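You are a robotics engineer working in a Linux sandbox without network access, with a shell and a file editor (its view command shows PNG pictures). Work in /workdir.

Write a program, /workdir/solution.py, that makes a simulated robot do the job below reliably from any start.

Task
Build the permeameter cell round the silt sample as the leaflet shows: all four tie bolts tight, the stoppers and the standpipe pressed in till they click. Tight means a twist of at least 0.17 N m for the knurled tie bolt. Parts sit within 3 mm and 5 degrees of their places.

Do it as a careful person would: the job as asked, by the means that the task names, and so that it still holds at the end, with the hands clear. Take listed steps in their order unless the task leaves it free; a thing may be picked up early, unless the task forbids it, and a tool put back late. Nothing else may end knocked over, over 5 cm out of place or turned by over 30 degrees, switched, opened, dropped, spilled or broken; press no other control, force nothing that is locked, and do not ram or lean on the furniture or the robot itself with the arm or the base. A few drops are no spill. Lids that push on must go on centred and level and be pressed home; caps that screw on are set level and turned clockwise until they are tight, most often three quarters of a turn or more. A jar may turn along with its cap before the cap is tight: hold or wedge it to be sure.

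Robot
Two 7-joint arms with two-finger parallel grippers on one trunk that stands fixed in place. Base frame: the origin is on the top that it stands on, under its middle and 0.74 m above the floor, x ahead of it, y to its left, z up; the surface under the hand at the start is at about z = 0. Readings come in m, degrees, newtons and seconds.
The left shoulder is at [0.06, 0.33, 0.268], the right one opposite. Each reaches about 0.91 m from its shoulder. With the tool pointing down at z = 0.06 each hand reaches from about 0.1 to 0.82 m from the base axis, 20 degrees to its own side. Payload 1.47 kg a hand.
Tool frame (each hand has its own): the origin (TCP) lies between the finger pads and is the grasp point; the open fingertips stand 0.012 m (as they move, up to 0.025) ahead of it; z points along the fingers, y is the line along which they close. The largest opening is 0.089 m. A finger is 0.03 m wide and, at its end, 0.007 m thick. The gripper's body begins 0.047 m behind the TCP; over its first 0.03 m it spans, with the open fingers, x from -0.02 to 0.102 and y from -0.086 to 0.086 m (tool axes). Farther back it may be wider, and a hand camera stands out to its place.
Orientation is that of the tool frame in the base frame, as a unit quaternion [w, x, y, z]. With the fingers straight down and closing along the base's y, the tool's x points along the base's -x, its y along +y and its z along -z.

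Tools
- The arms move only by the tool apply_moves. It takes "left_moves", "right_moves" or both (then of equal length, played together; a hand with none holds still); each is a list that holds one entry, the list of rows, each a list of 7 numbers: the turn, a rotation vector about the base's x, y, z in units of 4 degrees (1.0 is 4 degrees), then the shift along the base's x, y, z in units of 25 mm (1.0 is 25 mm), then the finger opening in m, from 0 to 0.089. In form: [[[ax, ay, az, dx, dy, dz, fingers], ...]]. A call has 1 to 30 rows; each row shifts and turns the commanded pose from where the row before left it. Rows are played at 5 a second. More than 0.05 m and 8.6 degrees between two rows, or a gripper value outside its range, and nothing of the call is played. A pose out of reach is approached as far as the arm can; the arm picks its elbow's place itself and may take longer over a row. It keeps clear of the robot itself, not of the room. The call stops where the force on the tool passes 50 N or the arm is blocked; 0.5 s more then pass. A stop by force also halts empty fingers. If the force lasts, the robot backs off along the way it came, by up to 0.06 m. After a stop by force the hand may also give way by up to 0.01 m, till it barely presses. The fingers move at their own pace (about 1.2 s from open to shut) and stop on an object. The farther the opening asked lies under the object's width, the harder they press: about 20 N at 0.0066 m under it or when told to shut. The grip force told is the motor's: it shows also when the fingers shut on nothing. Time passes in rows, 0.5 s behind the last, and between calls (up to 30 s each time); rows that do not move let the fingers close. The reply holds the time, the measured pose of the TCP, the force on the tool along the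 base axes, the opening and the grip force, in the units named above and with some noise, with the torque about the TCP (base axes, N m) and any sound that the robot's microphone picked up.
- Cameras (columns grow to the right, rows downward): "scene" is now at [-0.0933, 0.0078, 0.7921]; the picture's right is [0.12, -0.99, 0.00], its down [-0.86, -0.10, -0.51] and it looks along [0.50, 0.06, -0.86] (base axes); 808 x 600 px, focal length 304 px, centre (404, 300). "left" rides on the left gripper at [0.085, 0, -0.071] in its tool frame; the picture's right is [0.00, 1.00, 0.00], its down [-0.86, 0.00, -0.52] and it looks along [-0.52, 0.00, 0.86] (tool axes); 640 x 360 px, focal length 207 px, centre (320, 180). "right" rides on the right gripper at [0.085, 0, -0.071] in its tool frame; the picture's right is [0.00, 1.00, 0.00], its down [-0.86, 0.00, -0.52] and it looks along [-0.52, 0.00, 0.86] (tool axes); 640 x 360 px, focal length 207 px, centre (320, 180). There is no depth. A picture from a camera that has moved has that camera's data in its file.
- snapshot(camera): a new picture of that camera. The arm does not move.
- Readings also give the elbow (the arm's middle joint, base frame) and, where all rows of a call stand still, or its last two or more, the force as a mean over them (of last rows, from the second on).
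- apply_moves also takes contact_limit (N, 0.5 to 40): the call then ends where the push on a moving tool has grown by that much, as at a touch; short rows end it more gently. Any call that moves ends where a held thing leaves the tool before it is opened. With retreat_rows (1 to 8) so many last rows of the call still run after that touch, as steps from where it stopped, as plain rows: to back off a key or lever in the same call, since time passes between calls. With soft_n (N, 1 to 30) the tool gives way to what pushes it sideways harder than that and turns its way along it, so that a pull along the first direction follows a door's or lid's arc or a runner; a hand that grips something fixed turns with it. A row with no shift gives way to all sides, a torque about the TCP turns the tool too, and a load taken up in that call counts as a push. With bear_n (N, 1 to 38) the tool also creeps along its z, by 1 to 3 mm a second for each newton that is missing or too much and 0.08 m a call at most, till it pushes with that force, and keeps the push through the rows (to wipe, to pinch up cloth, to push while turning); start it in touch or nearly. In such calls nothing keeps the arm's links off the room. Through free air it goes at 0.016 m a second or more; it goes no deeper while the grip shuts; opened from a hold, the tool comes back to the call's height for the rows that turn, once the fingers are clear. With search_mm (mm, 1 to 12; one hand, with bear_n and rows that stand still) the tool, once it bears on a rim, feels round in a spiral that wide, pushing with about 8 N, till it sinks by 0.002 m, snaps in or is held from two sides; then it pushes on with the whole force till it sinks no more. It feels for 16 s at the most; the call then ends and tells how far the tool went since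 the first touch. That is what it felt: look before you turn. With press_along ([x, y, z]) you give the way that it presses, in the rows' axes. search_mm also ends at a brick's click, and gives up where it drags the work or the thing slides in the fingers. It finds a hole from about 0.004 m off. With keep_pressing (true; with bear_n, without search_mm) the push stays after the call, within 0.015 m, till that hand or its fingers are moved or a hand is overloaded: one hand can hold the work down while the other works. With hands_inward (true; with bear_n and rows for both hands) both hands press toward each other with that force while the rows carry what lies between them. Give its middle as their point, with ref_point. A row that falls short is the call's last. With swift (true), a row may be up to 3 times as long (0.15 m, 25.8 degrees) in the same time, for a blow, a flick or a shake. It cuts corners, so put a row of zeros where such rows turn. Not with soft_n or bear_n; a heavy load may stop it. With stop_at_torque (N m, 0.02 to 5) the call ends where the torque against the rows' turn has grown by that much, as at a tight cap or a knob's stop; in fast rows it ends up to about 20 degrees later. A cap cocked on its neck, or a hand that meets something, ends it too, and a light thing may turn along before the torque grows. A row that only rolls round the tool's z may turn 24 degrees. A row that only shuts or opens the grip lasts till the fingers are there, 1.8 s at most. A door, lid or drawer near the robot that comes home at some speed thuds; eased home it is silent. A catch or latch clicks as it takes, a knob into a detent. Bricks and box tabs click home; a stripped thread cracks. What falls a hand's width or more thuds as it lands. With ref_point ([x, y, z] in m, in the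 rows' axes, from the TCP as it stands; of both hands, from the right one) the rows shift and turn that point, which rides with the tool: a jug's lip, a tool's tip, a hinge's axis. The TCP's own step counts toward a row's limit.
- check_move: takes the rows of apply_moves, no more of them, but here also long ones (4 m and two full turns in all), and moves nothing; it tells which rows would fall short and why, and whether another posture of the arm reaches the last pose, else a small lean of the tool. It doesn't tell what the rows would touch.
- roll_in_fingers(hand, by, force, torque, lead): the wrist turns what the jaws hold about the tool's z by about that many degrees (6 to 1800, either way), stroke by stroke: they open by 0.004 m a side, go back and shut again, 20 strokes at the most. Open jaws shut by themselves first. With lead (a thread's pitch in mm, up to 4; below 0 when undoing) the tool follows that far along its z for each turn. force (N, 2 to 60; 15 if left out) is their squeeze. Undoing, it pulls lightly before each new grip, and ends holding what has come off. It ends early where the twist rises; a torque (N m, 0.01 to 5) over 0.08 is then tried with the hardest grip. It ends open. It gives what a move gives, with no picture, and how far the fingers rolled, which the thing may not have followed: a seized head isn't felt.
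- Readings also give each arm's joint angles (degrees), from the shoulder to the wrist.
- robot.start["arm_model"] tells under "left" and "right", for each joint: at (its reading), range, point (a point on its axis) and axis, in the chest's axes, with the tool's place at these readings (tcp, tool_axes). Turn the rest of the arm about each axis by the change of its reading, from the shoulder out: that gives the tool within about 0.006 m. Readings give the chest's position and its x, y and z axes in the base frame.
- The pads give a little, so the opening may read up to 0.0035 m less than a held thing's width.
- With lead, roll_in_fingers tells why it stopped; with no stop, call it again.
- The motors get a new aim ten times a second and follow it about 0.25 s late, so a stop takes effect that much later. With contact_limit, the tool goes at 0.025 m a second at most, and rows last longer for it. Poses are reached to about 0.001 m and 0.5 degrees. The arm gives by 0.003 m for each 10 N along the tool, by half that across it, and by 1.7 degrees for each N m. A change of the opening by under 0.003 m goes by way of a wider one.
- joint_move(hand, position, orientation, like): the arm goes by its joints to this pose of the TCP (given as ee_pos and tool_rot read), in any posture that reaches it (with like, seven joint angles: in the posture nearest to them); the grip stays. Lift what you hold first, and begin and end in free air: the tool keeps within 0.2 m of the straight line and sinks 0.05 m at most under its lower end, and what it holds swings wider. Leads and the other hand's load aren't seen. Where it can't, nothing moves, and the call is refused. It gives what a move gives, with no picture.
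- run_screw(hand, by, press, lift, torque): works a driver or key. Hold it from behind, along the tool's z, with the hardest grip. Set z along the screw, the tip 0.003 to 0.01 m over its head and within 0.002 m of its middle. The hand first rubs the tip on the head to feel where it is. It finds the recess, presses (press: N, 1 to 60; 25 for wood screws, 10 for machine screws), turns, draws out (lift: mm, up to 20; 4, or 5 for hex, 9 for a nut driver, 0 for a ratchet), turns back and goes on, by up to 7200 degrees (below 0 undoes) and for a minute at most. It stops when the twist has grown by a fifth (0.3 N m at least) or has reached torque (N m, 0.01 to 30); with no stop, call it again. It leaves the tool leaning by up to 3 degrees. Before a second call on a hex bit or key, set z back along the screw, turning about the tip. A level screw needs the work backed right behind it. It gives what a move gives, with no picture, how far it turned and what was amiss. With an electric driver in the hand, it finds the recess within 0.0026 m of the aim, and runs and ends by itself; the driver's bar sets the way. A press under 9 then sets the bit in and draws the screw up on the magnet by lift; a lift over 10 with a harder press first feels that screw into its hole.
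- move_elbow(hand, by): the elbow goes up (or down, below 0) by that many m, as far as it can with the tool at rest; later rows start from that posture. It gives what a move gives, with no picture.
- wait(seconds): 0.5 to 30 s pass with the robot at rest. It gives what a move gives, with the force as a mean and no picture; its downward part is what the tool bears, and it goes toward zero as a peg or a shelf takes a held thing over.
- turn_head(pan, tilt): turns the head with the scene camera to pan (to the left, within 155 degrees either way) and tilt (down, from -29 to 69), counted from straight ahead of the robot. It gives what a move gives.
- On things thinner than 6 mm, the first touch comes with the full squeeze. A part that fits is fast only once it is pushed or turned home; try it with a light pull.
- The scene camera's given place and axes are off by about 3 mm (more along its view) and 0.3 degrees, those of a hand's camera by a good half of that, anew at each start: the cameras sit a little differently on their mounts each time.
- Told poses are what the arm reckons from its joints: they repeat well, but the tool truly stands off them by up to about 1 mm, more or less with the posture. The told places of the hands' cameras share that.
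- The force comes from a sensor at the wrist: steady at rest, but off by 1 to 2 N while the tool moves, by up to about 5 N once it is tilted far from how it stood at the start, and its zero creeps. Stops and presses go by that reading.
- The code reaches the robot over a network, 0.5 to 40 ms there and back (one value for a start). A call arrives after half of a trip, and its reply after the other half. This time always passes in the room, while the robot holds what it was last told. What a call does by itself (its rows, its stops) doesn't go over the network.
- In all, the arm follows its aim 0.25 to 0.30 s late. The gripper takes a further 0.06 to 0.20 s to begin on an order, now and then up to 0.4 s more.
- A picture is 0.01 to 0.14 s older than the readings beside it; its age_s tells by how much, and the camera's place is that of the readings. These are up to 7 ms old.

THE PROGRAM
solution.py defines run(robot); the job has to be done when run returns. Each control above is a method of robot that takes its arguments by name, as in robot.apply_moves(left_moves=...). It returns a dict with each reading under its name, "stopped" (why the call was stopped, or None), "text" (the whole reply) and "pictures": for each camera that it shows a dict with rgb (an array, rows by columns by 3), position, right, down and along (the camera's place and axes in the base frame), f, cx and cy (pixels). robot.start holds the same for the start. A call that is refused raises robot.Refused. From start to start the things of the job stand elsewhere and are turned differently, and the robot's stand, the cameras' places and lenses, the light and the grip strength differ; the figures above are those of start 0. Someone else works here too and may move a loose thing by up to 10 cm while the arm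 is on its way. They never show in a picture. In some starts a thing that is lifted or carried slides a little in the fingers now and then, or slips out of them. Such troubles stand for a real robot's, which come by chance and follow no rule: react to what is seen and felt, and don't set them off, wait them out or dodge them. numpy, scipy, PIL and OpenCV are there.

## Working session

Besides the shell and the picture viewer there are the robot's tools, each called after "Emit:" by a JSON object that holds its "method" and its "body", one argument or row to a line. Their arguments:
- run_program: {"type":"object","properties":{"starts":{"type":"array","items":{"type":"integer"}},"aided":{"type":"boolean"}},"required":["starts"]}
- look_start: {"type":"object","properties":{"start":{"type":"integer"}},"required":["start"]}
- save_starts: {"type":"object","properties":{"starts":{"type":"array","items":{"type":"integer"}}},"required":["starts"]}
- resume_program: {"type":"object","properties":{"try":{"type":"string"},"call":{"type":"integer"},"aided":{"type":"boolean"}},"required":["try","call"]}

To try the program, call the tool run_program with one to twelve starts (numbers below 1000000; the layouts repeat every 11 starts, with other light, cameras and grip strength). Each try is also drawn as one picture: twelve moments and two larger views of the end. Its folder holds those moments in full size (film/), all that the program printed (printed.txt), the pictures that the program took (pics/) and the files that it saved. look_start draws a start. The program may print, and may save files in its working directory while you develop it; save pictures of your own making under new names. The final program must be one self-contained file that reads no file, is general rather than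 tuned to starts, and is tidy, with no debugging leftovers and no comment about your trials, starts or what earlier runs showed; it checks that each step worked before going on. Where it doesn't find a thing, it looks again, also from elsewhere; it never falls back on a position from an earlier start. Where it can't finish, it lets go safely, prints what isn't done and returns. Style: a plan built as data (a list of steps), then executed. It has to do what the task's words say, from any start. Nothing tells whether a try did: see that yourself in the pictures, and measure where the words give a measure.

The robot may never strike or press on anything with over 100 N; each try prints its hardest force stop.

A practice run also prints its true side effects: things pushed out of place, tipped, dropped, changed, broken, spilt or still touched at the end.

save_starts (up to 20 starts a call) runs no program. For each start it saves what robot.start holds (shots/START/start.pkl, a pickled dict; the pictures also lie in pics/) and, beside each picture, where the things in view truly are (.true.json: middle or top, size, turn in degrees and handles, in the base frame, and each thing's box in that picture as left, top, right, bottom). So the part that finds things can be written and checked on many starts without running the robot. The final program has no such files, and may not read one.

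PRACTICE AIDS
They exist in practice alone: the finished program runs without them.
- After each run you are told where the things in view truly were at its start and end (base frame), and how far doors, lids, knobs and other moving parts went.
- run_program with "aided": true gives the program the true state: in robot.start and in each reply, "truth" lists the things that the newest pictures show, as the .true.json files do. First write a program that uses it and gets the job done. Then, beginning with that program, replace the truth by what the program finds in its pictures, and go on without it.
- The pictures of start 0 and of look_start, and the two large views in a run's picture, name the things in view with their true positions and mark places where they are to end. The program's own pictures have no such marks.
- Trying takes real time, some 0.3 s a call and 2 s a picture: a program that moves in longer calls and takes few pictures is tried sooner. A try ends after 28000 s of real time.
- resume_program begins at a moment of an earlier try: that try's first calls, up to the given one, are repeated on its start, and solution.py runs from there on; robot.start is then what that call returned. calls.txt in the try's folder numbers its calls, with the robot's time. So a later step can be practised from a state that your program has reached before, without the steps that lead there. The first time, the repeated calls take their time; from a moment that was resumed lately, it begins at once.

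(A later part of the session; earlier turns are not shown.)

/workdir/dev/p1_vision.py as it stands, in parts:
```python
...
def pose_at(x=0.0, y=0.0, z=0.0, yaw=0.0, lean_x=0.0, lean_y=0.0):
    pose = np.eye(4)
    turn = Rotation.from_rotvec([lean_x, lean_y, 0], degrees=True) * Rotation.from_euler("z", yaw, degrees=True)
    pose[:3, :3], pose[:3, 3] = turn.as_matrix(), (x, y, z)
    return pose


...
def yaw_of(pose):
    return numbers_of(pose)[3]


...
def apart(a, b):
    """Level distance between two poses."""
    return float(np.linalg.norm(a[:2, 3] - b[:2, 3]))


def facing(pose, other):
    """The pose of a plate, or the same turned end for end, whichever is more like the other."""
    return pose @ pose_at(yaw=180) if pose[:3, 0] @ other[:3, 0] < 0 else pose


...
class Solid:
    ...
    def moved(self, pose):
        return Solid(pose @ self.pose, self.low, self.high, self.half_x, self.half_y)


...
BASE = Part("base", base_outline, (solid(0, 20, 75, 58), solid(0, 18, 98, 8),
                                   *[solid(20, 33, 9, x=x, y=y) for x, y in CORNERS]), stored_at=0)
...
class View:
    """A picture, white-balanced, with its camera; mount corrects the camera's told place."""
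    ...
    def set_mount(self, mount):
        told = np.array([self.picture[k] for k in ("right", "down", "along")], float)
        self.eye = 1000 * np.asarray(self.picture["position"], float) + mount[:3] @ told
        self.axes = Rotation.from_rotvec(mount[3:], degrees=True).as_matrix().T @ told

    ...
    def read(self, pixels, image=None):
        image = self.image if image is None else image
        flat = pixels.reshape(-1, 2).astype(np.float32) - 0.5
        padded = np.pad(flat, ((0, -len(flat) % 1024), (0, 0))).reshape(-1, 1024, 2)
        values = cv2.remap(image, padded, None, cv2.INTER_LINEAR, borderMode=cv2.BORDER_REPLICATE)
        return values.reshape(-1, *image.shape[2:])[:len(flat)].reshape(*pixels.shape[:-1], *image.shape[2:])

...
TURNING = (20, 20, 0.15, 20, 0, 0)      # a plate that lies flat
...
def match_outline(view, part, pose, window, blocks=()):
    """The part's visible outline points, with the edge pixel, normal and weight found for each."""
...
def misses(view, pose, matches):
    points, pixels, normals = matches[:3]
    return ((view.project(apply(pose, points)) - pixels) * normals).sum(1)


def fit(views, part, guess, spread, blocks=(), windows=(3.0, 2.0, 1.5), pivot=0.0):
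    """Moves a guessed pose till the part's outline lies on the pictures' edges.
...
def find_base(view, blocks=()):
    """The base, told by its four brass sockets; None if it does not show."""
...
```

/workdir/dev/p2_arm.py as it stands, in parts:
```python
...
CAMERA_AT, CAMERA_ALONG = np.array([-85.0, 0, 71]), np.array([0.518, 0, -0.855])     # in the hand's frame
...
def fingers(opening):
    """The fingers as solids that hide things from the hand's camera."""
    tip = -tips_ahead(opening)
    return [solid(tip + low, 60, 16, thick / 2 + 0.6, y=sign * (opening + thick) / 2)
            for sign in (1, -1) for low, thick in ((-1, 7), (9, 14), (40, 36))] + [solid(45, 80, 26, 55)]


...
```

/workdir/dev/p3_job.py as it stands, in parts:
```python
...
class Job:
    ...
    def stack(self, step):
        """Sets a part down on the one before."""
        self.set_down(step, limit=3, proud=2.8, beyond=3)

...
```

```bash
cd /workdir/dev; cat > t_cal.py <<'E'
import json,glob,os,re,sys
from PIL import Image
exec(open('p1_vision.py').read()+open('p2_arm.py').read())
np.set_printoptions(precision=2,suppress=True,linewidth=160)
def load(f):
    p=json.load(open(f[:-4]+'.json')); p['rgb']=np.asarray(Image.open(f).convert('RGB'))
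    # hand pose from camera
    R=np.array([p['right'],p['down'],p['along']],float)
    # tool axes: right=y, down=-.86x-.52z, along=-.52x+.86z
    y=R[0]; x=-0.855*R[1]-0.518*R[2]; z=-0.518*R[1]+0.855*R[2]
    T=np.eye(4); T[:3,:3]=np.stack([-x,y,-z],1); T[:3,3]=1000*np.array(p['position'])-T[:3,:3]@CAMERA_AT
    return p,T
def view(f,mount=np.zeros(6),w=88.7):
    p,T=load(f); v=View(p,mount,[s.moved(T) for s in fingers(w)]); v.hand=T; return v
def cal(views):
    fits=[find_base(v) for v in views]
    if not all(fits): return 'nofit',[bool(f) for f in fits]
    first=fits[0].pose
    poses = [fit([v], BASE, facing(f.pose, first), (20, 20, 5, 20, 0, 0)).pose for v, f in zip(views, fits)]
    matches = [match_outline(v, BASE, pose, 1.5) for v, pose in zip(views, poses)]
    spread = np.array([2, 2, 4, 0.2, 0.2, 0.2])
    def residuals(x):
        for view in views: view.set_mount(x[:6])
        pose = pose_at(x[6], x[7], 0, x[8])
        return np.concatenate([misses(v, pose, m) * m[3] for v, m in zip(views, matches)] + [2.0 * x[:6] / spread])
    best = least_squares(residuals, np.r_[np.zeros(6), first[:2, 3], yaw_of(first)], loss="soft_l1", f_scale=0.5).x
    base = pose_at(best[6], best[7], 0, best[8])
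    r=np.median(abs(residuals(best)))
    fs=[fit([v], BASE, base, TURNING) for v in views]
    return np.round([f.match for f in fits],2), np.round([p[2,3] for p in poses],1), round(r,2), np.round([apart(f.pose,base) for f in fs],2), best
if __name__=='__main__':
  for run in sys.argv[1:]:
    fs=sorted(glob.glob(f'../runs/{run}/pics/*_right.png')+glob.glob(f'../runs/{run}/pics/*_left.png'))[2:]
    if run=='026_start2000':
        groups=[[f'../runs/{run}/pics/{n:03d}_right.png' for n in g] for g in ((9,11,14),(28,30,33),(49,52,55),(69,71,74),(90,93,95))]
    else: groups=[fs[:3],fs[3:6]]
    for g in groups: print(run, os.path.basename(g[0]), *cal([view(f) for f in g]))
E
python t_cal.py 026_start2000 $(cd ../runs; ls -d 026_start200[1-7] 024_* 023_* 022_*)
```

```text
026_start2000 009_right.png [0.83 0.79 0.91] [0.4 0.8 0.4] 0.5 [0.21 0.25 0.27] [   0.34   -0.3    -0.18    0.26    0.04   -0.01  411.74  -52.11 -108.48]
026_start2000 028_right.png [0.81 0.83 0.94] [0.3 1.2 0.8] 0.51 [0.13 0.19 0.16] [   0.39   -0.91    0.18    0.16    0.03   -0.    411.84  -51.93 -108.42]
026_start2000 049_right.png [0.84 0.77 0.93] [0.3 0.7 0.8] 0.51 [0.25 0.2  0.31] [   0.25   -0.45    0.06    0.22    0.09   -0.    411.67  -51.9  -108.37]
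026_start2000 069_right.png [0.82 0.78 0.95] [0.3 0.7 0.9] 0.5 [0.05 0.32 0.2 ] [   0.58   -0.34   -0.12    0.29    0.01   -0.01  411.76  -51.99 -108.36]
026_start2000 090_right.png [0.8  0.78 0.99] [0.1 0.9 0.8] 0.49 [0.16 0.29 0.12] [   0.47   -1.      0.06    0.1     0.01   -0.    411.81  -51.9  -108.33]
022_start44 009_right.png [0.98 0.91 0.99] [0.2 0.1 0.5] 0.29 [0.02 0.16 0.03] [ -0.29  -0.02   0.     0.11  -0.01   0.   479.56 -88.09 106.65]
022_start44 018_left.png [0.93 0.9  1.  ] [-0.4 -0.9 -0.1] 0.31 [0.03 0.13 0.05] [  0.33   0.78  -0.18   0.     0.    -0.   479.47 -87.86 106.55]
022_start45 006_right.png [0.96 0.95 0.98] [0.5 1.  1.2] 0.39 [0.18 0.06 0.17] [   0.41   -1.53   -0.18    0.17    0.06   -0.    510.    -42.33 -115.68]
022_start45 016_left.png [0.96 0.91 0.98] [-1.1 -0.9 -0.6] 0.24 [0.15 0.1  0.01] [  -0.52   -1.31   -1.87    0.02   -0.03    0.    509.18  -43.25 -115.77]
022_start46 006_right.png [0.87 0.95 0.94] [-0.9 -1.  -0.9] 0.41 [0.36 0.22 0.24] [  -0.25    0.5    -1.      0.12    0.     -0.01  505.41  -60.13 -120.18]
022_start46 016_left.png [0.97 0.99 0.98] [1.9 1.7 1.8] 0.29 [0.31 0.23 0.14] [  -1.72    0.9     1.75    0.26   -0.19   -0.02  504.13  -60.11 -120.03]
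022_start47 006_right.png [1.   0.96 1.  ] [-0.6  0.1 -0.2] 0.28 [0.12 0.14 0.06] [  1.52   0.24  -0.22   0.07   0.02   0.   467.06  85.57 -93.74]
022_start47 016_left.png [0.88 0.75 0.91] [1.1 2.7 2.4] 0.46 [0.21 0.4  0.04] [ -0.34  -0.71   1.81   0.17  -0.1    0.   467.23  85.16 -93.83]
022_start48 006_right.png [0.97 0.97 0.99] [-2.1 -1.8 -1.7] 0.31 [0.07 0.03 0.06] [ -0.    -0.79  -2.66   0.04  -0.01  -0.01 403.41 -74.49 -94.93]
022_start48 016_left.png [0.93 0.99 0.99] [-0.   0.3  0. ] 0.38 [0.16 0.14 0.08] [  0.38  -0.4   -0.28   0.09   0.    -0.   404.69 -75.52  85.38]
022_start49 009_right.png [0.97 0.94 0.99] [1.6 1.6 1.3] 0.28 [0.26 0.04 0.16] [  0.62  -0.26   1.34   0.16   0.09   0.04 475.47 167.92 101.41]
022_start49 021_left.png [0.99 0.81 0.89] [-2.6 -2.5 -2.4] 0.47 [0.23 0.27 0.13] [ -0.52   1.58  -2.16   0.09  -0.02   0.   474.55 168.03 -78.29]
022_start50 006_right.png [0.89 0.88 0.93] [-1.7 -1.7 -1.5] 0.42 [0.19 0.18 0.21] [  -1.7    -0.28   -2.36    0.11   -0.     -0.    485.93   46.51 -123.28]
022_start50 016_left.png [0.82 0.85 0.83] [1.9 1.8 2.9] 0.49 [0.35 0.12 0.21] [  -0.54   -2.23    0.72    0.25    0.12   -0.    485.75   46.57 -123.37]
022_start51 006_right.png [1.   0.98 0.99] [-0.6 -0.2  0. ] 0.19 [0.06 0.04 0.07] [   0.75   -0.07   -0.29    0.01    0.04   -0.    425.19  -36.99 -107.72]
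022_start51 016_left.png [0.91 0.94 1.  ] [1.  1.6 1.9] 0.45 [0.05 0.2  0.05] [   1.12   -0.35    1.62    0.04    0.01   -0.    424.65  -37.31 -107.72]
022_start52 006_right.png [0.98 0.9  0.98] [-2.3 -2.2 -2.1] 0.32 [0.24 0.15 0.17] [  -0.05    0.91   -2.08    0.01    0.04   -0.    449.87  -84.75 -108.57]
022_start52 016_left.png [0.91 0.87 0.98] [-1.2 -0.5 -0.6] 0.42 [0.29 0.15 0.19] [  -0.35   -1.48   -2.05    0.18    0.03   -0.    449.44  -84.59 -108.88]
022_start53 009_right.png [0.98 0.99 1.  ] [-1.4 -1.1 -1.4] 0.44 [0.18 0.21 0.06] [  -0.76   -0.27   -1.55    0.02   -0.3    -0.    411.1   -52.78 -107.99]
022_start53 018_left.png [0.98 0.93 0.99] [-1.7 -1.7 -1.3] 0.44 [0.18 0.28 0.12] [  -0.37    0.4    -1.58    0.04   -0.03   -0.    411.84  -52.65 -108.11]
022_start54 006_right.png [0.96 0.96 0.98] [0.5 0.1 0.7] 0.34 [0.17 0.07 0.12] [  2.35  -0.36  -0.19   0.17   0.07  -0.   442.43  48.09 -97.41]
022_start54 016_left.png [0.86 0.88 0.88] [2.1 2.  2.4] 0.41 [0.2  0.13 0.16] [ -0.08   0.6    2.91   0.01   0.03  -0.   442.26  47.08  82.52]
022_start55 009_right.png [0.96 0.91 0.92] [3.  3.  3.1] 0.32 [0.24 0.07 0.17] [  1.03   0.07   3.13   0.17   0.07  -0.   479.93 -89.06 106.42]
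022_start55 018_left.png [1.   0.98 1.  ] [-1.1 -1.3 -1.3] 0.2 [0.2  0.13 0.11] [  0.08  -1.05  -2.1    0.01  -0.12  -0.01 480.03 -88.29 106.57]
023_start57 006_right.png [1.   0.98 1.  ] [0.5 0.7 0.6] 0.26 [0.11 0.09 0.06] [  -1.29   -0.2     0.36    0.07    0.01    0.01  505.35  -59.6  -119.82]
023_start57 016_left.png [1.   0.8  0.87] [-3.2 -3.1 -2.9] 0.27 [0.11 0.13 0.08] [  -0.1     0.82   -3.14    0.01   -0.02   -0.01  505.39  -59.47 -119.98]
023_start61 006_right.png [0.99 0.93 0.99] [-0.7 -0.4 -1.1] 0.22 [0.21 0.11 0.1 ] [   0.09   -0.79   -2.08    0.21    0.03   -0.    484.64   46.44 -123.01]
023_start61 016_left.png [0.99 0.93 0.98] [-0.8 -0.6 -0.8] 0.35 [0.38 0.19 0.22] [   0.86    0.75   -0.84    0.16    0.05   -0.    485.04   45.84 -123.41]
023_start62 006_right.png [0.93 0.89 0.95] [-0.5 -0.3 -0.4] 0.38 [0.06 0.18 0.1 ] [  -0.03    2.47    0.95    0.     -0.01   -0.01  424.56  -37.69 -107.79]
023_start62 016_left.png [0.97 0.92 0.96] [1.1 1.1 1.4] 0.36 [0.17 0.07 0.15] [   1.62   -1.67   -0.08    0.18    0.14   -0.    424.41  -37.13 -107.9 ]
023_start63 006_right.png [1.   0.96 0.98] [0.5 0.5 0.2] 0.18 [0.08 0.04 0.05] [   1.15    0.33    0.61    0.      0.07    0.    449.61  -84.64 -108.83]
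023_start63 016_left.png [0.81 0.84 0.92] [1.1 2.4 2.6] 0.45 [0.24 0.3  0.15] [   2.61    0.54    3.      0.03    0.03   -0.    449.12  -84.38 -108.93]
023_start64 009_right.png [0.86 0.87 0.93] [1.8 2.  2.5] 0.43 [0.34 0.31 0.24] [  -0.      0.27    2.23    0.24    0.01   -0.01  411.36  -52.13 -108.26]
023_start64 018_left.png [0.89 0.73 0.92] [-3.6 -3.1 -2.5] 0.38 [0.2  0.13 0.16] [   0.81    0.01   -3.54    0.04    0.3     0.    411.92  -52.29 -108.25]
023_start65 006_right.png [0.92 0.95 0.92] [2.3 2.1 2.7] 0.37 [0.17 0.1  0.08] [ -0.2   -0.6    2.03   0.14  -0.01  -0.   442.72  48.03 -97.24]
023_start65 019_left.png [1.   0.98 1.  ] [-1.5 -1.5 -1.1] 0.2 [0.15 0.07 0.08] [  0.35   1.78  -0.47   0.02   0.03   0.   442.57  48.37 -97.23]
023_start66 009_right.png [0.9  0.77 0.93] [-3.3 -2.4 -2.3] 0.4 [0.09 0.18 0.02] [ -0.98  -1.14  -3.78   0.05  -0.08  -0.   479.74 -87.81 106.66]
023_start66 018_left.png [0.95 0.89 0.99] [0.2 1.  0.6] 0.39 [0.15 0.14 0.13] [  1.11  -0.18   0.21   0.15   0.04  -0.01 481.15 -87.68 106.94]
024_start1001 009_right.png [0.88 0.92 0.96] [1.5 1.7 1.6] 0.4 [0.14 0.27 0.15] [ -0.89   0.98   2.48   0.04  -0.02  -0.   479.77 -88.45 106.63]
024_start1001 018_left.png [0.98 0.94 0.99] [-1.1 -1.4 -1.8] 0.28 [0.14 0.18 0.06] [ -0.08  -1.75  -3.29   0.12  -0.03  -0.02 479.64 -89.27 106.78]
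024_start1002 009_right.png [0.96 0.95 0.95] [2.5 2.5 2.9] 0.29 [0.26 0.12 0.07] [  -0.16   -0.14    2.35    0.24   -0.05   -0.01  509.54  -40.9  -115.86]
024_start1002 018_left.png [1.   0.84 0.96] [-2.7 -2.9 -2.4] 0.4 [0.2  0.16 0.16] [  -0.72    2.17   -1.93    0.06   -0.     -0.01  510.95  -41.15 -115.51]
024_start1003 006_right.png [1.   0.94 0.99] [-3.  -2.3 -1.4] 0.3 [0.12 0.06 0.09] [   0.74   -0.02   -2.41    0.02    0.04   -0.    505.58  -59.19 -119.86]
024_start1003 019_left.png [0.97 0.73 0.86] [-3.6 -4.  -2.8] 0.26 [0.17 0.08 0.18] [  -0.15   -0.03   -4.61    0.15    0.04    0.01  505.19  -58.99 -120.05]
024_start1004 006_right.png [1.   0.96 0.98] [-1.5 -1.3 -1.5] 0.31 [0.24 0.06 0.03] [ -1.05  -0.3   -1.79  -0.    -0.03  -0.01 467.21  85.65 -93.98]
024_start1004 016_left.png [0.93 0.92 0.95] [-0.8 -0.6 -0.5] 0.42 [0.2  0.22 0.19] [  0.44   0.78  -0.21   0.04   0.01  -0.   467.33  86.1   86.05]
024_start1005 006_right.png [0.93 0.84 0.92] [-2.4 -2.5 -2.2] 0.41 [0.1  0.06 0.1 ] [  1.46   0.88  -2.25   0.     0.03  -0.   403.97 -74.98 -94.84]
024_start1005 016_left.png [0.91 0.97 0.99] [-0.5  0.6 -0.2] 0.48 [0.22 0.16 0.11] [  0.47   0.81   0.52   0.02   0.06   0.   404.39 -75.3  -94.76]
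024_start1006 006_right.png [0.95 0.7  0.88] [-3.5 -3.2 -3.2] 0.21 [0.17 0.12 0.06] [ -0.39   0.46  -3.64   0.01  -0.2   -0.   475.07 168.22 101.78]
024_start1006 019_left.png [0.89 0.67 0.75] [3.  4.4 4.2] 0.45 [0.21 0.21 0.06] [  0.15   0.45   5.3   -0.    -0.03   0.   475.2  167.97 101.88]
024_start1007 006_right.png [0.84 0.87 0.97] [-1.1 -0.6 -0.5] 0.46 [0.21 0.16 0.15] [   1.94    2.31    0.55    0.      0.09    0.    485.73   45.82 -123.07]
024_start1007 016_left.png [0.97 0.93 0.98] [1.3 1.2 1.6] 0.37 [0.12 0.13 0.07] [  -0.19    0.35    1.74    0.02    0.     -0.    486.     45.93 -123.11]
024_start1008 006_right.png [1.   0.93 1.  ] [-2.5 -2.1 -2.1] 0.19 [0.06 0.02 0.02] [  -0.08    1.68   -1.38   -0.05    0.     -0.    425.33  -37.02 -107.91]
024_start1008 019_left.png [1.   1.   0.99] [-0.7 -1.  -0.5] 0.17 [0.12 0.05 0.03] [  -2.33    0.69   -0.4    -0.     -0.04    0.    424.56  -36.67 -107.75]
026_start2001 006_right.png [0.93 0.92 0.98] [-1.9 -1.5 -1.3] 0.43 [0.35 0.09 0.23] [ -0.33  -0.18  -2.01   0.11   0.09  -0.   442.77  48.36  82.46]
026_start2001 019_left.png [1.   0.99 1.  ] [-1.2 -1.1 -1. ] 0.25 [0.39 0.12 0.15] [  0.43   1.81  -0.34   0.08   0.04  -0.   442.9   47.97 -97.4 ]
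026_start2002 009_right.png [0.91 0.93 0.98] [-1.9 -1.7 -1.4] 0.35 [0.17 0.16 0.14] [  0.81   0.61  -1.59   0.03   0.03   0.   480.37 -89.16 106.44]
026_start2002 018_left.png [0.9  0.75 0.84] [-2.9 -2.8 -3. ] 0.38 [0.17 0.18 0.13] [ -0.64   2.85  -1.82   0.02   0.01   0.   479.5  -88.48 106.42]
026_start2003 006_right.png [0.9 0.9 1. ] [-0.8 -0.7 -0.7] 0.44 [0.18 0.22 0.18] [ -0.27   0.57  -0.97   0.23   0.02   0.   509.9  -41.68  64.1 ]
026_start2003 016_left.png [0.97 0.83 0.89] [-2.2 -2.2 -2.2] 0.46 [0.07 0.08 0.07] [  -0.48   -1.29   -3.42    0.06   -0.      0.    510.06  -42.19 -115.86]
026_start2004 006_right.png [0.82 0.77 0.96] [-2.5 -2.2 -1.8] 0.49 [0.24 0.26 0.13] [   1.09   -0.3    -2.54    0.05    0.04    0.    504.91  -59.12 -120.02]
026_start2004 016_left.png [0.87 0.87 1.  ] [-0.8  0.3 -0.3] 0.44 [0.39 0.09 0.18] [  -0.63   -1.51   -1.18    0.04    0.04    0.01  505.51  -59.04 -119.8 ]
026_start2005 006_right.png [0.9  0.83 0.81] [2.9 3.2 3.8] 0.34 [0.23 0.09 0.02] [  0.2   -0.29   3.82   0.01  -0.03  -0.01 468.52  85.73 -93.92]
026_start2005 016_left.png [0.98 0.96 0.97] [1.9 2.5 2.4] 0.2 [0.05 0.04 0.03] [ -0.16   0.14   2.82   0.01  -0.01  -0.   467.63  85.82 -93.81]
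026_start2006 006_right.png [1. 1. 1.] [ 0.4 -0.1 -0.1] 0.23 [0.28 0.09 0.09] [  0.17  -1.07  -1.94   0.42  -0.03  -0.01 403.42 -75.33 -94.79]
026_start2006 016_left.png [0.99 0.96 0.99] [0.8 0.7 1.1] 0.32 [0.18 0.09 0.14] [ -0.47   0.26   1.15   0.02   0.02  -0.   403.06 -75.82 -95.14]
026_start2007 009_right.png [1.   0.97 0.98] [-1.   0.1 -1. ] 0.27 [0.1  0.02 0.08] [  1.21   1.65   0.68  -0.04   0.03  -0.   474.5  168.01 101.84]
026_start2007 021_left.png [1.   0.97 0.99] [-1.2 -0.7 -0.9] 0.28 [0.09 0.14 0.07] [  1.7    0.92  -0.47   0.01   0.     0.   474.32 167.69 101.63]
```

```bash
cd /workdir/dev; cat > t_marg.py <<'E'
import glob,re,sys,collections,numpy as np
D=collections.defaultdict(list)
def nums(s): return [float(x) for x in re.findall(r'-?\d+\.?\d*(?:e-?\d+)?',s.replace('float64','').replace('float32',''))]
for f in sorted(glob.glob('../runs/0*/trace.txt')):
    if int(f.split('/')[2][:3])<int(sys.argv[1]): continue
    run=f.split('/')[2]; step=''
    for l in open(f):
        l=l.strip()
        if 'STEP' in l: step=re.sub(r' \d$','',l.split('STEP ')[1])
        m=re.match(r'#\s+(cell|placed|close look|found|probed|lowered|taken|lined up|pressed) ?([a-zA-Z ]*)(.*)',l)
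        if not m: continue
        k,name,rest=m.groups(); n=nums(rest); name=name.strip()
        if k=='cell': D['cell match',step].append((n[-2],run))
        if k=='placed': D['placed match',step].append((n[-2],run)); D['placed off',step].append((-np.hypot(n[0],n[1]),run))
        if k=='close look': D['close',name].append((n[0],run))
        if k=='found': D['found',name].append((n[0],run))
        if k=='lowered': D['lowered',step].append((-n[0],run))
        if k=='taken': D['width',step].append((n[6],run))
for k in sorted(D):
    v=sorted(D[k]); a=np.array([x for x,_ in v])
    print(f'{k[0]:13s}{k[1]:26s} n={len(v):4d} med {np.median(a):6.2f} max {a.max():6.2f} low', ' '.join(f'{x:.2f}({r[1:3]}/{r[9:]})' for x,r in v[:4]))
E
python t_marg.py 21
```

```text
cell match   lay the lower stone        n=  25 med   0.95 max   1.00 low 0.83(22/51) 0.92(21/22) 0.92(22/46) 0.93(22/47)
cell match   lay the upper stone        n=  25 med   0.98 max   1.00 low 0.91(23/64) 0.92(25/1001) 0.93(22/44) 0.93(22/50)
cell match   press in stopper           n=  38 med   0.94 max   1.00 low 0.75(22/45) 0.80(23/66) 0.81(22/47) 0.83(22/44)
cell match   press in the standpipe     n=  18 med   0.97 max   0.99 low 0.86(22/47) 0.87(25/1006) 0.89(22/49) 0.94(25/1005)
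cell match   put in bolt                n=  80 med   0.93 max   1.00 low 0.71(22/49) 0.78(25/1005) 0.80(22/47) 0.83(25/1006)
cell match   put on the collar          n=  24 med   0.92 max   1.00 low 0.76(22/50) 0.80(22/46) 0.84(23/62) 0.85(22/45)
cell match   put on the head plate      n=  24 med   1.00 max   1.00 low 0.87(22/45) 0.87(23/64) 0.88(23/66) 0.92(22/44)
cell match   put on the lower gasket    n=  25 med   0.95 max   1.00 low 0.83(22/55) 0.85(22/52) 0.90(21/22) 0.90(23/61)
cell match   put on the upper gasket    n=  25 med   0.97 max   1.00 low 0.90(23/64) 0.91(23/66) 0.93(23/61) 0.93(23/62)
cell match   set in bush                n=  89 med   0.87 max   1.00 low 0.68(22/47) 0.71(21/30) 0.74(22/47) 0.75(22/49)
cell match   stand the sample ring      n=  25 med   0.98 max   1.00 low 0.91(22/50) 0.91(25/1001) 0.94(23/64) 0.95(22/46)
cell match   stand the spring           n=  25 med   0.97 max   1.00 low 0.84(22/50) 0.86(25/1001) 0.87(22/44) 0.89(21/30)
close        bolt bush                  n=  90 med   0.73 max   0.75 low 0.68(22/46) 0.71(22/46) 0.71(22/48) 0.71(23/65)
close        cell collar                n=  29 med   0.66 max   0.75 low 0.61(21/30) 0.62(22/48) 0.62(22/53) 0.62(23/64)
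close        cell spring                n=  32 med   0.68 max   0.75 low 0.01(23/65) 0.05(22/55) 0.06(25/1001) 0.53(21/30)
close        head plate                 n=  27 med   0.65 max   0.69 low 0.57(23/65) 0.59(23/64) 0.59(23/65) 0.59(25/1006)
close        porous stone               n=  58 med   0.75 max   0.75 low 0.54(25/1001) 0.56(25/1001) 0.61(21/30) 0.70(21/22)
close        rubber gasket              n=  56 med   0.67 max   0.73 low 0.59(21/30) 0.61(21/30) 0.61(23/62) 0.62(25/1005)
close        sample ring                n=  29 med   0.64 max   0.73 low 0.56(21/22) 0.56(23/57) 0.57(25/1006) 0.58(21/22)
close        standpipe                  n=  18 med   0.62 max   0.72 low 0.41(22/50) 0.49(22/48) 0.49(25/1006) 0.50(23/63)
close        stopper                    n=  38 med   0.75 max   0.75 low 0.75(22/44) 0.75(22/44) 0.75(22/45) 0.75(22/45)
close        tie bolt                   n=  80 med   0.62 max   0.75 low 0.48(23/63) 0.51(22/49) 0.52(22/55) 0.52(23/62)
found        bolt bush                  n= 120 med   0.96 max   1.00 low 0.80(21/38) 0.80(21/38) 0.81(21/22) 0.81(21/38)
found        cell collar                n=  25 med   0.82 max   0.90 low 0.74(22/53) 0.74(23/64) 0.77(21/30) 0.80(22/45)
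found        cell spring                n=  25 med   0.92 max   0.96 low 0.79(21/30) 0.83(22/47) 0.86(22/53) 0.87(22/44)
found        head plate                 n=  28 med   0.89 max   0.92 low 0.86(21/38) 0.86(22/47) 0.87(21/22) 0.87(21/22)
found        porous stone               n=  50 med   1.00 max   1.00 low 0.89(22/49) 0.89(25/1006) 0.94(21/22) 0.94(22/49)
found        rubber gasket              n=  49 med   0.86 max   0.95 low 0.77(21/30) 0.77(21/38) 0.77(25/1005) 0.78(22/44)
found        sample ring                n=  25 med   0.94 max   0.98 low 0.82(23/57) 0.82(25/1006) 0.87(22/47) 0.88(22/44)
found        standpipe                  n=  21 med   0.88 max   0.99 low 0.70(22/50) 0.75(22/51) 0.76(23/61) 0.78(22/54)
found        stopper                    n=  44 med   1.00 max   1.00 low 1.00(22/44) 1.00(22/44) 1.00(22/45) 1.00(22/45)
found        tie bolt                   n= 104 med   0.94 max   1.00 low 0.80(23/65) 0.81(25/1005) 0.82(22/50) 0.83(22/53)
lowered      lay the lower stone        n=  36 med  -2.20 max  -0.20 low -5.60(21/30) -5.50(21/30) -5.50(21/30) -5.50(21/30)
lowered      lay the upper stone        n=  27 med  -1.80 max   1.10 low -3.60(25/1005) -2.80(25/1005) -2.30(23/62) -2.10(21/22)
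lowered      press in stopper           n=  40 med  -6.90 max  -0.50 low -8.90(22/48) -8.00(22/48) -7.70(22/44) -7.70(22/47)
lowered      press in the standpipe     n=  18 med  -1.15 max  -0.50 low -7.80(25/1005) -7.40(23/63) -2.20(23/65) -2.10(22/50)
lowered      put in bolt                n=  80 med   0.10 max   4.40 low -2.30(25/1005) -1.20(23/64) -1.00(22/49) -0.60(22/49)
lowered      put on the collar          n=  24 med   0.10 max   0.60 low -1.30(22/45) -0.20(21/22) -0.20(22/48) -0.20(23/64)
lowered      put on the head plate      n=  24 med   0.75 max   1.40 low 0.40(22/47) 0.40(22/54) 0.40(25/1001) 0.50(22/53)
lowered      put on the lower gasket    n=  25 med -12.70 max  -8.90 low -13.80(22/50) -13.50(22/52) -13.20(21/22) -13.10(23/63)
lowered      put on the upper gasket    n=  25 med -12.30 max  -7.50 low -13.00(22/45) -13.00(23/63) -12.70(22/48) -12.70(22/50)
lowered      set in bush                n= 130 med  -0.50 max   0.80 low -4.80(22/48) -4.80(22/48) -4.80(22/48) -4.70(22/48)
lowered      stand the sample ring      n=  25 med   0.10 max   0.60 low -0.70(22/50) -0.20(22/51) -0.20(22/52) -0.20(23/62)
lowered      stand the spring           n=  25 med   0.60 max   3.20 low -0.70(21/22) 0.20(22/54) 0.20(23/64) 0.30(22/55)
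placed match lay the lower stone        n=  27 med   0.80 max   0.98 low 0.02(25/1001) 0.07(21/22) 0.69(21/22) 0.69(22/50)
placed match lay the upper stone        n=  25 med   0.68 max   0.84 low 0.49(21/38) 0.55(22/52) 0.56(25/1001) 0.57(21/30)
placed match press in stopper           n=  38 med   0.97 max   1.00 low 0.90(22/44) 0.90(22/46) 0.90(22/47) 0.90(22/47)
placed match press in the standpipe     n=  18 med   0.81 max   0.89 low 0.62(23/63) 0.62(25/1006) 0.68(25/1005) 0.71(22/47)
placed match put on the collar          n=  26 med   0.54 max   0.69 low 0.43(22/45) 0.45(23/57) 0.46(23/61) 0.47(22/44)
placed match put on the head plate      n=  24 med   0.82 max   0.91 low 0.72(22/49) 0.76(25/1006) 0.79(22/48) 0.79(22/51)
placed match put on the lower gasket    n=  25 med   0.80 max   0.88 low 0.64(25/1005) 0.65(23/64) 0.72(22/53) 0.72(22/55)
placed match put on the upper gasket    n=  25 med   0.82 max   0.89 low 0.67(25/1005) 0.70(23/64) 0.72(21/30) 0.74(21/22)
placed match set in bush                n=  87 med   1.00 max   1.00 low 0.65(22/50) 0.76(22/46) 0.77(23/57) 0.78(23/61)
placed match stand the sample ring      n=  25 med   0.77 max   0.93 low 0.68(22/53) 0.71(21/30) 0.72(23/57) 0.73(22/55)
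placed match stand the spring           n=  28 med   0.55 max   0.93 low 0.36(21/30) 0.38(21/30) 0.44(23/66) 0.47(21/22)
placed off   lay the lower stone        n=  27 med  -0.57 max  -0.10 low -1.59(22/54) -1.39(22/49) -1.12(22/48) -1.05(23/63)
placed off   lay the upper stone        n=  25 med  -0.83 max  -0.33 low -2.47(25/1005) -1.39(22/47) -1.25(25/1001) -1.19(22/49)
placed off   press in stopper           n=  38 med  -0.57 max  -0.02 low -1.93(23/64) -1.83(23/66) -1.74(25/1001) -1.54(22/55)
placed off   press in the standpipe     n=  18 med  -0.72 max  -0.25 low -2.65(22/44) -2.55(22/55) -1.99(23/66) -1.17(23/57)
placed off   put on the collar          n=  26 med  -0.57 max  -0.06 low -1.49(22/50) -1.10(23/65) -0.95(23/63) -0.86(23/64)
placed off   put on the head plate      n=  24 med  -0.90 max  -0.15 low -1.69(22/49) -1.68(22/55) -1.57(22/47) -1.46(21/30)
placed off   put on the lower gasket    n=  25 med  -0.66 max  -0.15 low -1.32(23/65) -1.31(22/54) -1.19(22/45) -1.16(22/48)
placed off   put on the upper gasket    n=  25 med  -0.83 max  -0.13 low -1.84(23/64) -1.21(22/46) -1.11(25/1005) -1.08(25/1006)
placed off   set in bush                n=  87 med  -0.63 max  -0.10 low -2.44(22/47) -1.65(22/50) -1.63(22/51) -1.49(23/65)
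placed off   stand the sample ring      n=  25 med  -0.56 max  -0.26 low -1.04(22/46) -0.97(22/50) -0.89(21/38) -0.79(23/63)
placed off   stand the spring           n=  28 med  -0.81 max  -0.30 low -1.70(22/55) -1.37(21/38) -1.29(21/30) -1.22(21/30)
width        lay the lower stone        n=  30 med  43.50 max  44.50 low 43.20(21/22) 43.20(21/22) 43.20(21/38) 43.20(22/44)
width        lay the upper stone        n=  29 med  43.50 max  44.00 low 43.10(21/30) 43.20(22/44) 43.20(22/45) 43.20(22/49)
width        press in stopper           n=  38 med  13.60 max  14.10 low 13.40(22/45) 13.40(22/45) 13.40(23/63) 13.40(23/63)
width        press in the standpipe     n=  18 med  12.80 max  13.00 low 12.70(22/44) 12.70(22/49) 12.70(22/50) 12.70(23/61)
width        put in bolt                n=  80 med  24.80 max  25.00 low 24.30(22/45) 24.70(22/44) 24.70(22/44) 24.70(22/44)
width        put on the collar          n=  32 med  57.50 max  64.80 low 56.70(22/44) 56.80(21/22) 56.80(22/55) 56.80(23/62)
width        put on the head plate      n=  28 med  22.00 max  22.10 low 21.80(22/47) 21.90(25/1001) 22.00(21/22) 22.00(21/22)
width        put on the lower gasket    n=  28 med  11.60 max  11.70 low 11.10(21/38) 11.20(22/50) 11.50(21/30) 11.50(22/45)
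width        put on the upper gasket    n=  31 med  11.60 max  12.00 low 11.20(25/1005) 11.50(21/30) 11.50(21/30) 11.50(21/30)
width        set in bush                n=  90 med  18.70 max  18.90 low 18.40(22/46) 18.40(22/46) 18.40(22/46) 18.40(22/46)
width        stand the sample ring      n=  28 med  53.25 max  53.80 low 52.60(22/47) 52.70(22/51) 52.70(22/55) 52.70(23/62)
width        stand the spring           n=  29 med  33.60 max  34.00 low 32.80(21/22) 32.80(22/46) 32.80(23/57) 33.10(21/22)
```

```bash
cd /workdir/dev; cat devtail.py xrun.py x9.py; grep -n "attempt\|strike_off\|\.way(\|clear_heights\|Load(" p3_job.py
```

```text
# ================= development only =================
import pickle as _pickle, time as _time, re as _re
np.set_printoptions(precision=2, suppress=True, linewidth=200)
class Spy:
    def __init__(s, robot, first=0):
        s._r = robot; s.start = robot.start; s.Refused = robot.Refused; s.log = []; s.n = first; s.f = open('trace.txt', 'w'); s.states = {}
    def note(s, *a):
        print(*a, file=s.f); s.f.flush()
    def __getattr__(s, name):
        if name.startswith('_'): raise AttributeError(name)
        fn = getattr(s._r, name)
        def call(**kw):
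            r = fn(**kw); s.n += 1
            s.log.append((s.n, name, kw, r))
            h = kw.get('hand') or ('left' if 'left_moves' in kw else 'right')
            if name == 'snapshot': s.note(s.n, 'snap', kw['camera'], 'pic', sum(1 for l in s.log if l[1] == 'snapshot'))
            else:
                q = r[h + '_tool_rot']; P = pose_at(*1000 * np.array(r[h + '_ee_pos'])); P[:3, :3] = Rotation.from_quat(np.roll(q, -1)).as_matrix() * [-1, 1, -1]
                extra = [l[:70] for l in r['text'].split('\n') if not _re.match(r'(left_|right_|time_s|chest|head pan|left joints|right joints)', l) and l.strip()]
                s.note(s.n, 't%.0f' % r['time_s'], h[0], name[:5], len(kw[h + '_moves'][0]) if h + '_moves' in kw else '', {k: v for k, v in kw.items() if not k.endswith('moves') and k != 'hand'} or '',
                       np.round(numbers_of(P, 180), 1).tolist(), 'F', r[h + '_force'], 'Tz', r[h + '_wrist_torque'][2], 'w %.1f' % (1000 * r[h + '_gripper_width']), 'g', r[h + '_gripper_force'], '| '.join(extra)[:400])
            return r
        return call
    def dump(s):
        _pickle.dump({'start': s.start, 'log': s.log, 'states': s.states}, open('log.pkl', 'wb'))

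_SPY=[None]
def note(*a):
    if _SPY[0]: _SPY[0].note('   #', *a)

_run=run
def run(robot):
    import copy
    spy=_SPY[0]=Spy(robot)
    try: _run(spy)
    finally: spy.dump()

P_DROP, LAST = 0.6, 'start bolt 2'
class Dropper(Job):
    def travel(self, arm, goal, opening=None, floor=LOW_PARTS):
        step=self.todo[0] if self.todo else None
        if self.load and not self.load.thing.is_askew and step not in self.tried and PLAN.index(step)<10:
            self.tried.append(step)
            if self.rng.random()<P_DROP:
                pts=np.vstack([hand_shell(arm.opening),self.load.points])
                rows=[r for g in self.bench.way(arm.aim,goal,pts,TRAY_RIM) for r in arm.rows_to(g)]
                k=self.rng.integers(1,max(2,len(rows)-1)); rows=rows[:k+3]; w=step.part.width+12
                for r in rows[k:]: r[6]=w/1000
                arm.opening=w; arm.play(rows); note('FORCED DROP',step.part.name,k)
                raise Trouble('forced drop')
        return Job.travel(self,arm,goal,opening,floor)
    def pin_down(self,thing):
        ok=Job.pin_down(self,thing); key=thing.part.name.split()[-1]
        T={str(t['centre']):t for l in self.robot.log[-6:] for t in l[3].get('truth',[]) if key in t['name']}
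        T=sorted(T.values(),key=lambda t:np.linalg.norm(1000*np.array(t['centre'])-thing.middle))
        note('PIN',ok,thing.middle,round(tilt_of(thing.pose)),'true',T and (1000*np.array(T[0]['centre']),T[0].get('tilt')))
        return ok
def run(robot):
    spy=_SPY[0]=Spy(robot); job=Dropper(spy); job.tried=[]
    job.rng=np.random.default_rng(int(np.asarray(robot.start['pictures']['scene']['rgb']).sum())%2**31)
    if LAST: job.todo=job.todo[:[s.words for s in PLAN].index(LAST)+1]
    try: job.carry_out()
    finally: spy.dump()
161:    def clear_heights(self, hands, points, floor):
174:        heights = maximum_filter1d(self.clear_heights(places, points, floor), 9, mode="nearest")
277:        arm.move(*self.bench.way(arm.aim, goal, points, floor), opening=opening, still=2)
490:        load = Load(arm, thing, arm.aim.copy(), self.pose_in_hand(arm, thing))
602:    def strike_off(self):
668:        self.strike_off()
700:            self.strike_off()
725:                self.strike_off()
803:                    self.strike_off()
816:    def attempt(self, words, action, *arguments):
837:        while self.todo and self.attempt(self.todo[0].words, self.todo[0].action, self.todo[0]):
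839:        self.attempt("withdraw", Job.withdraw)
```

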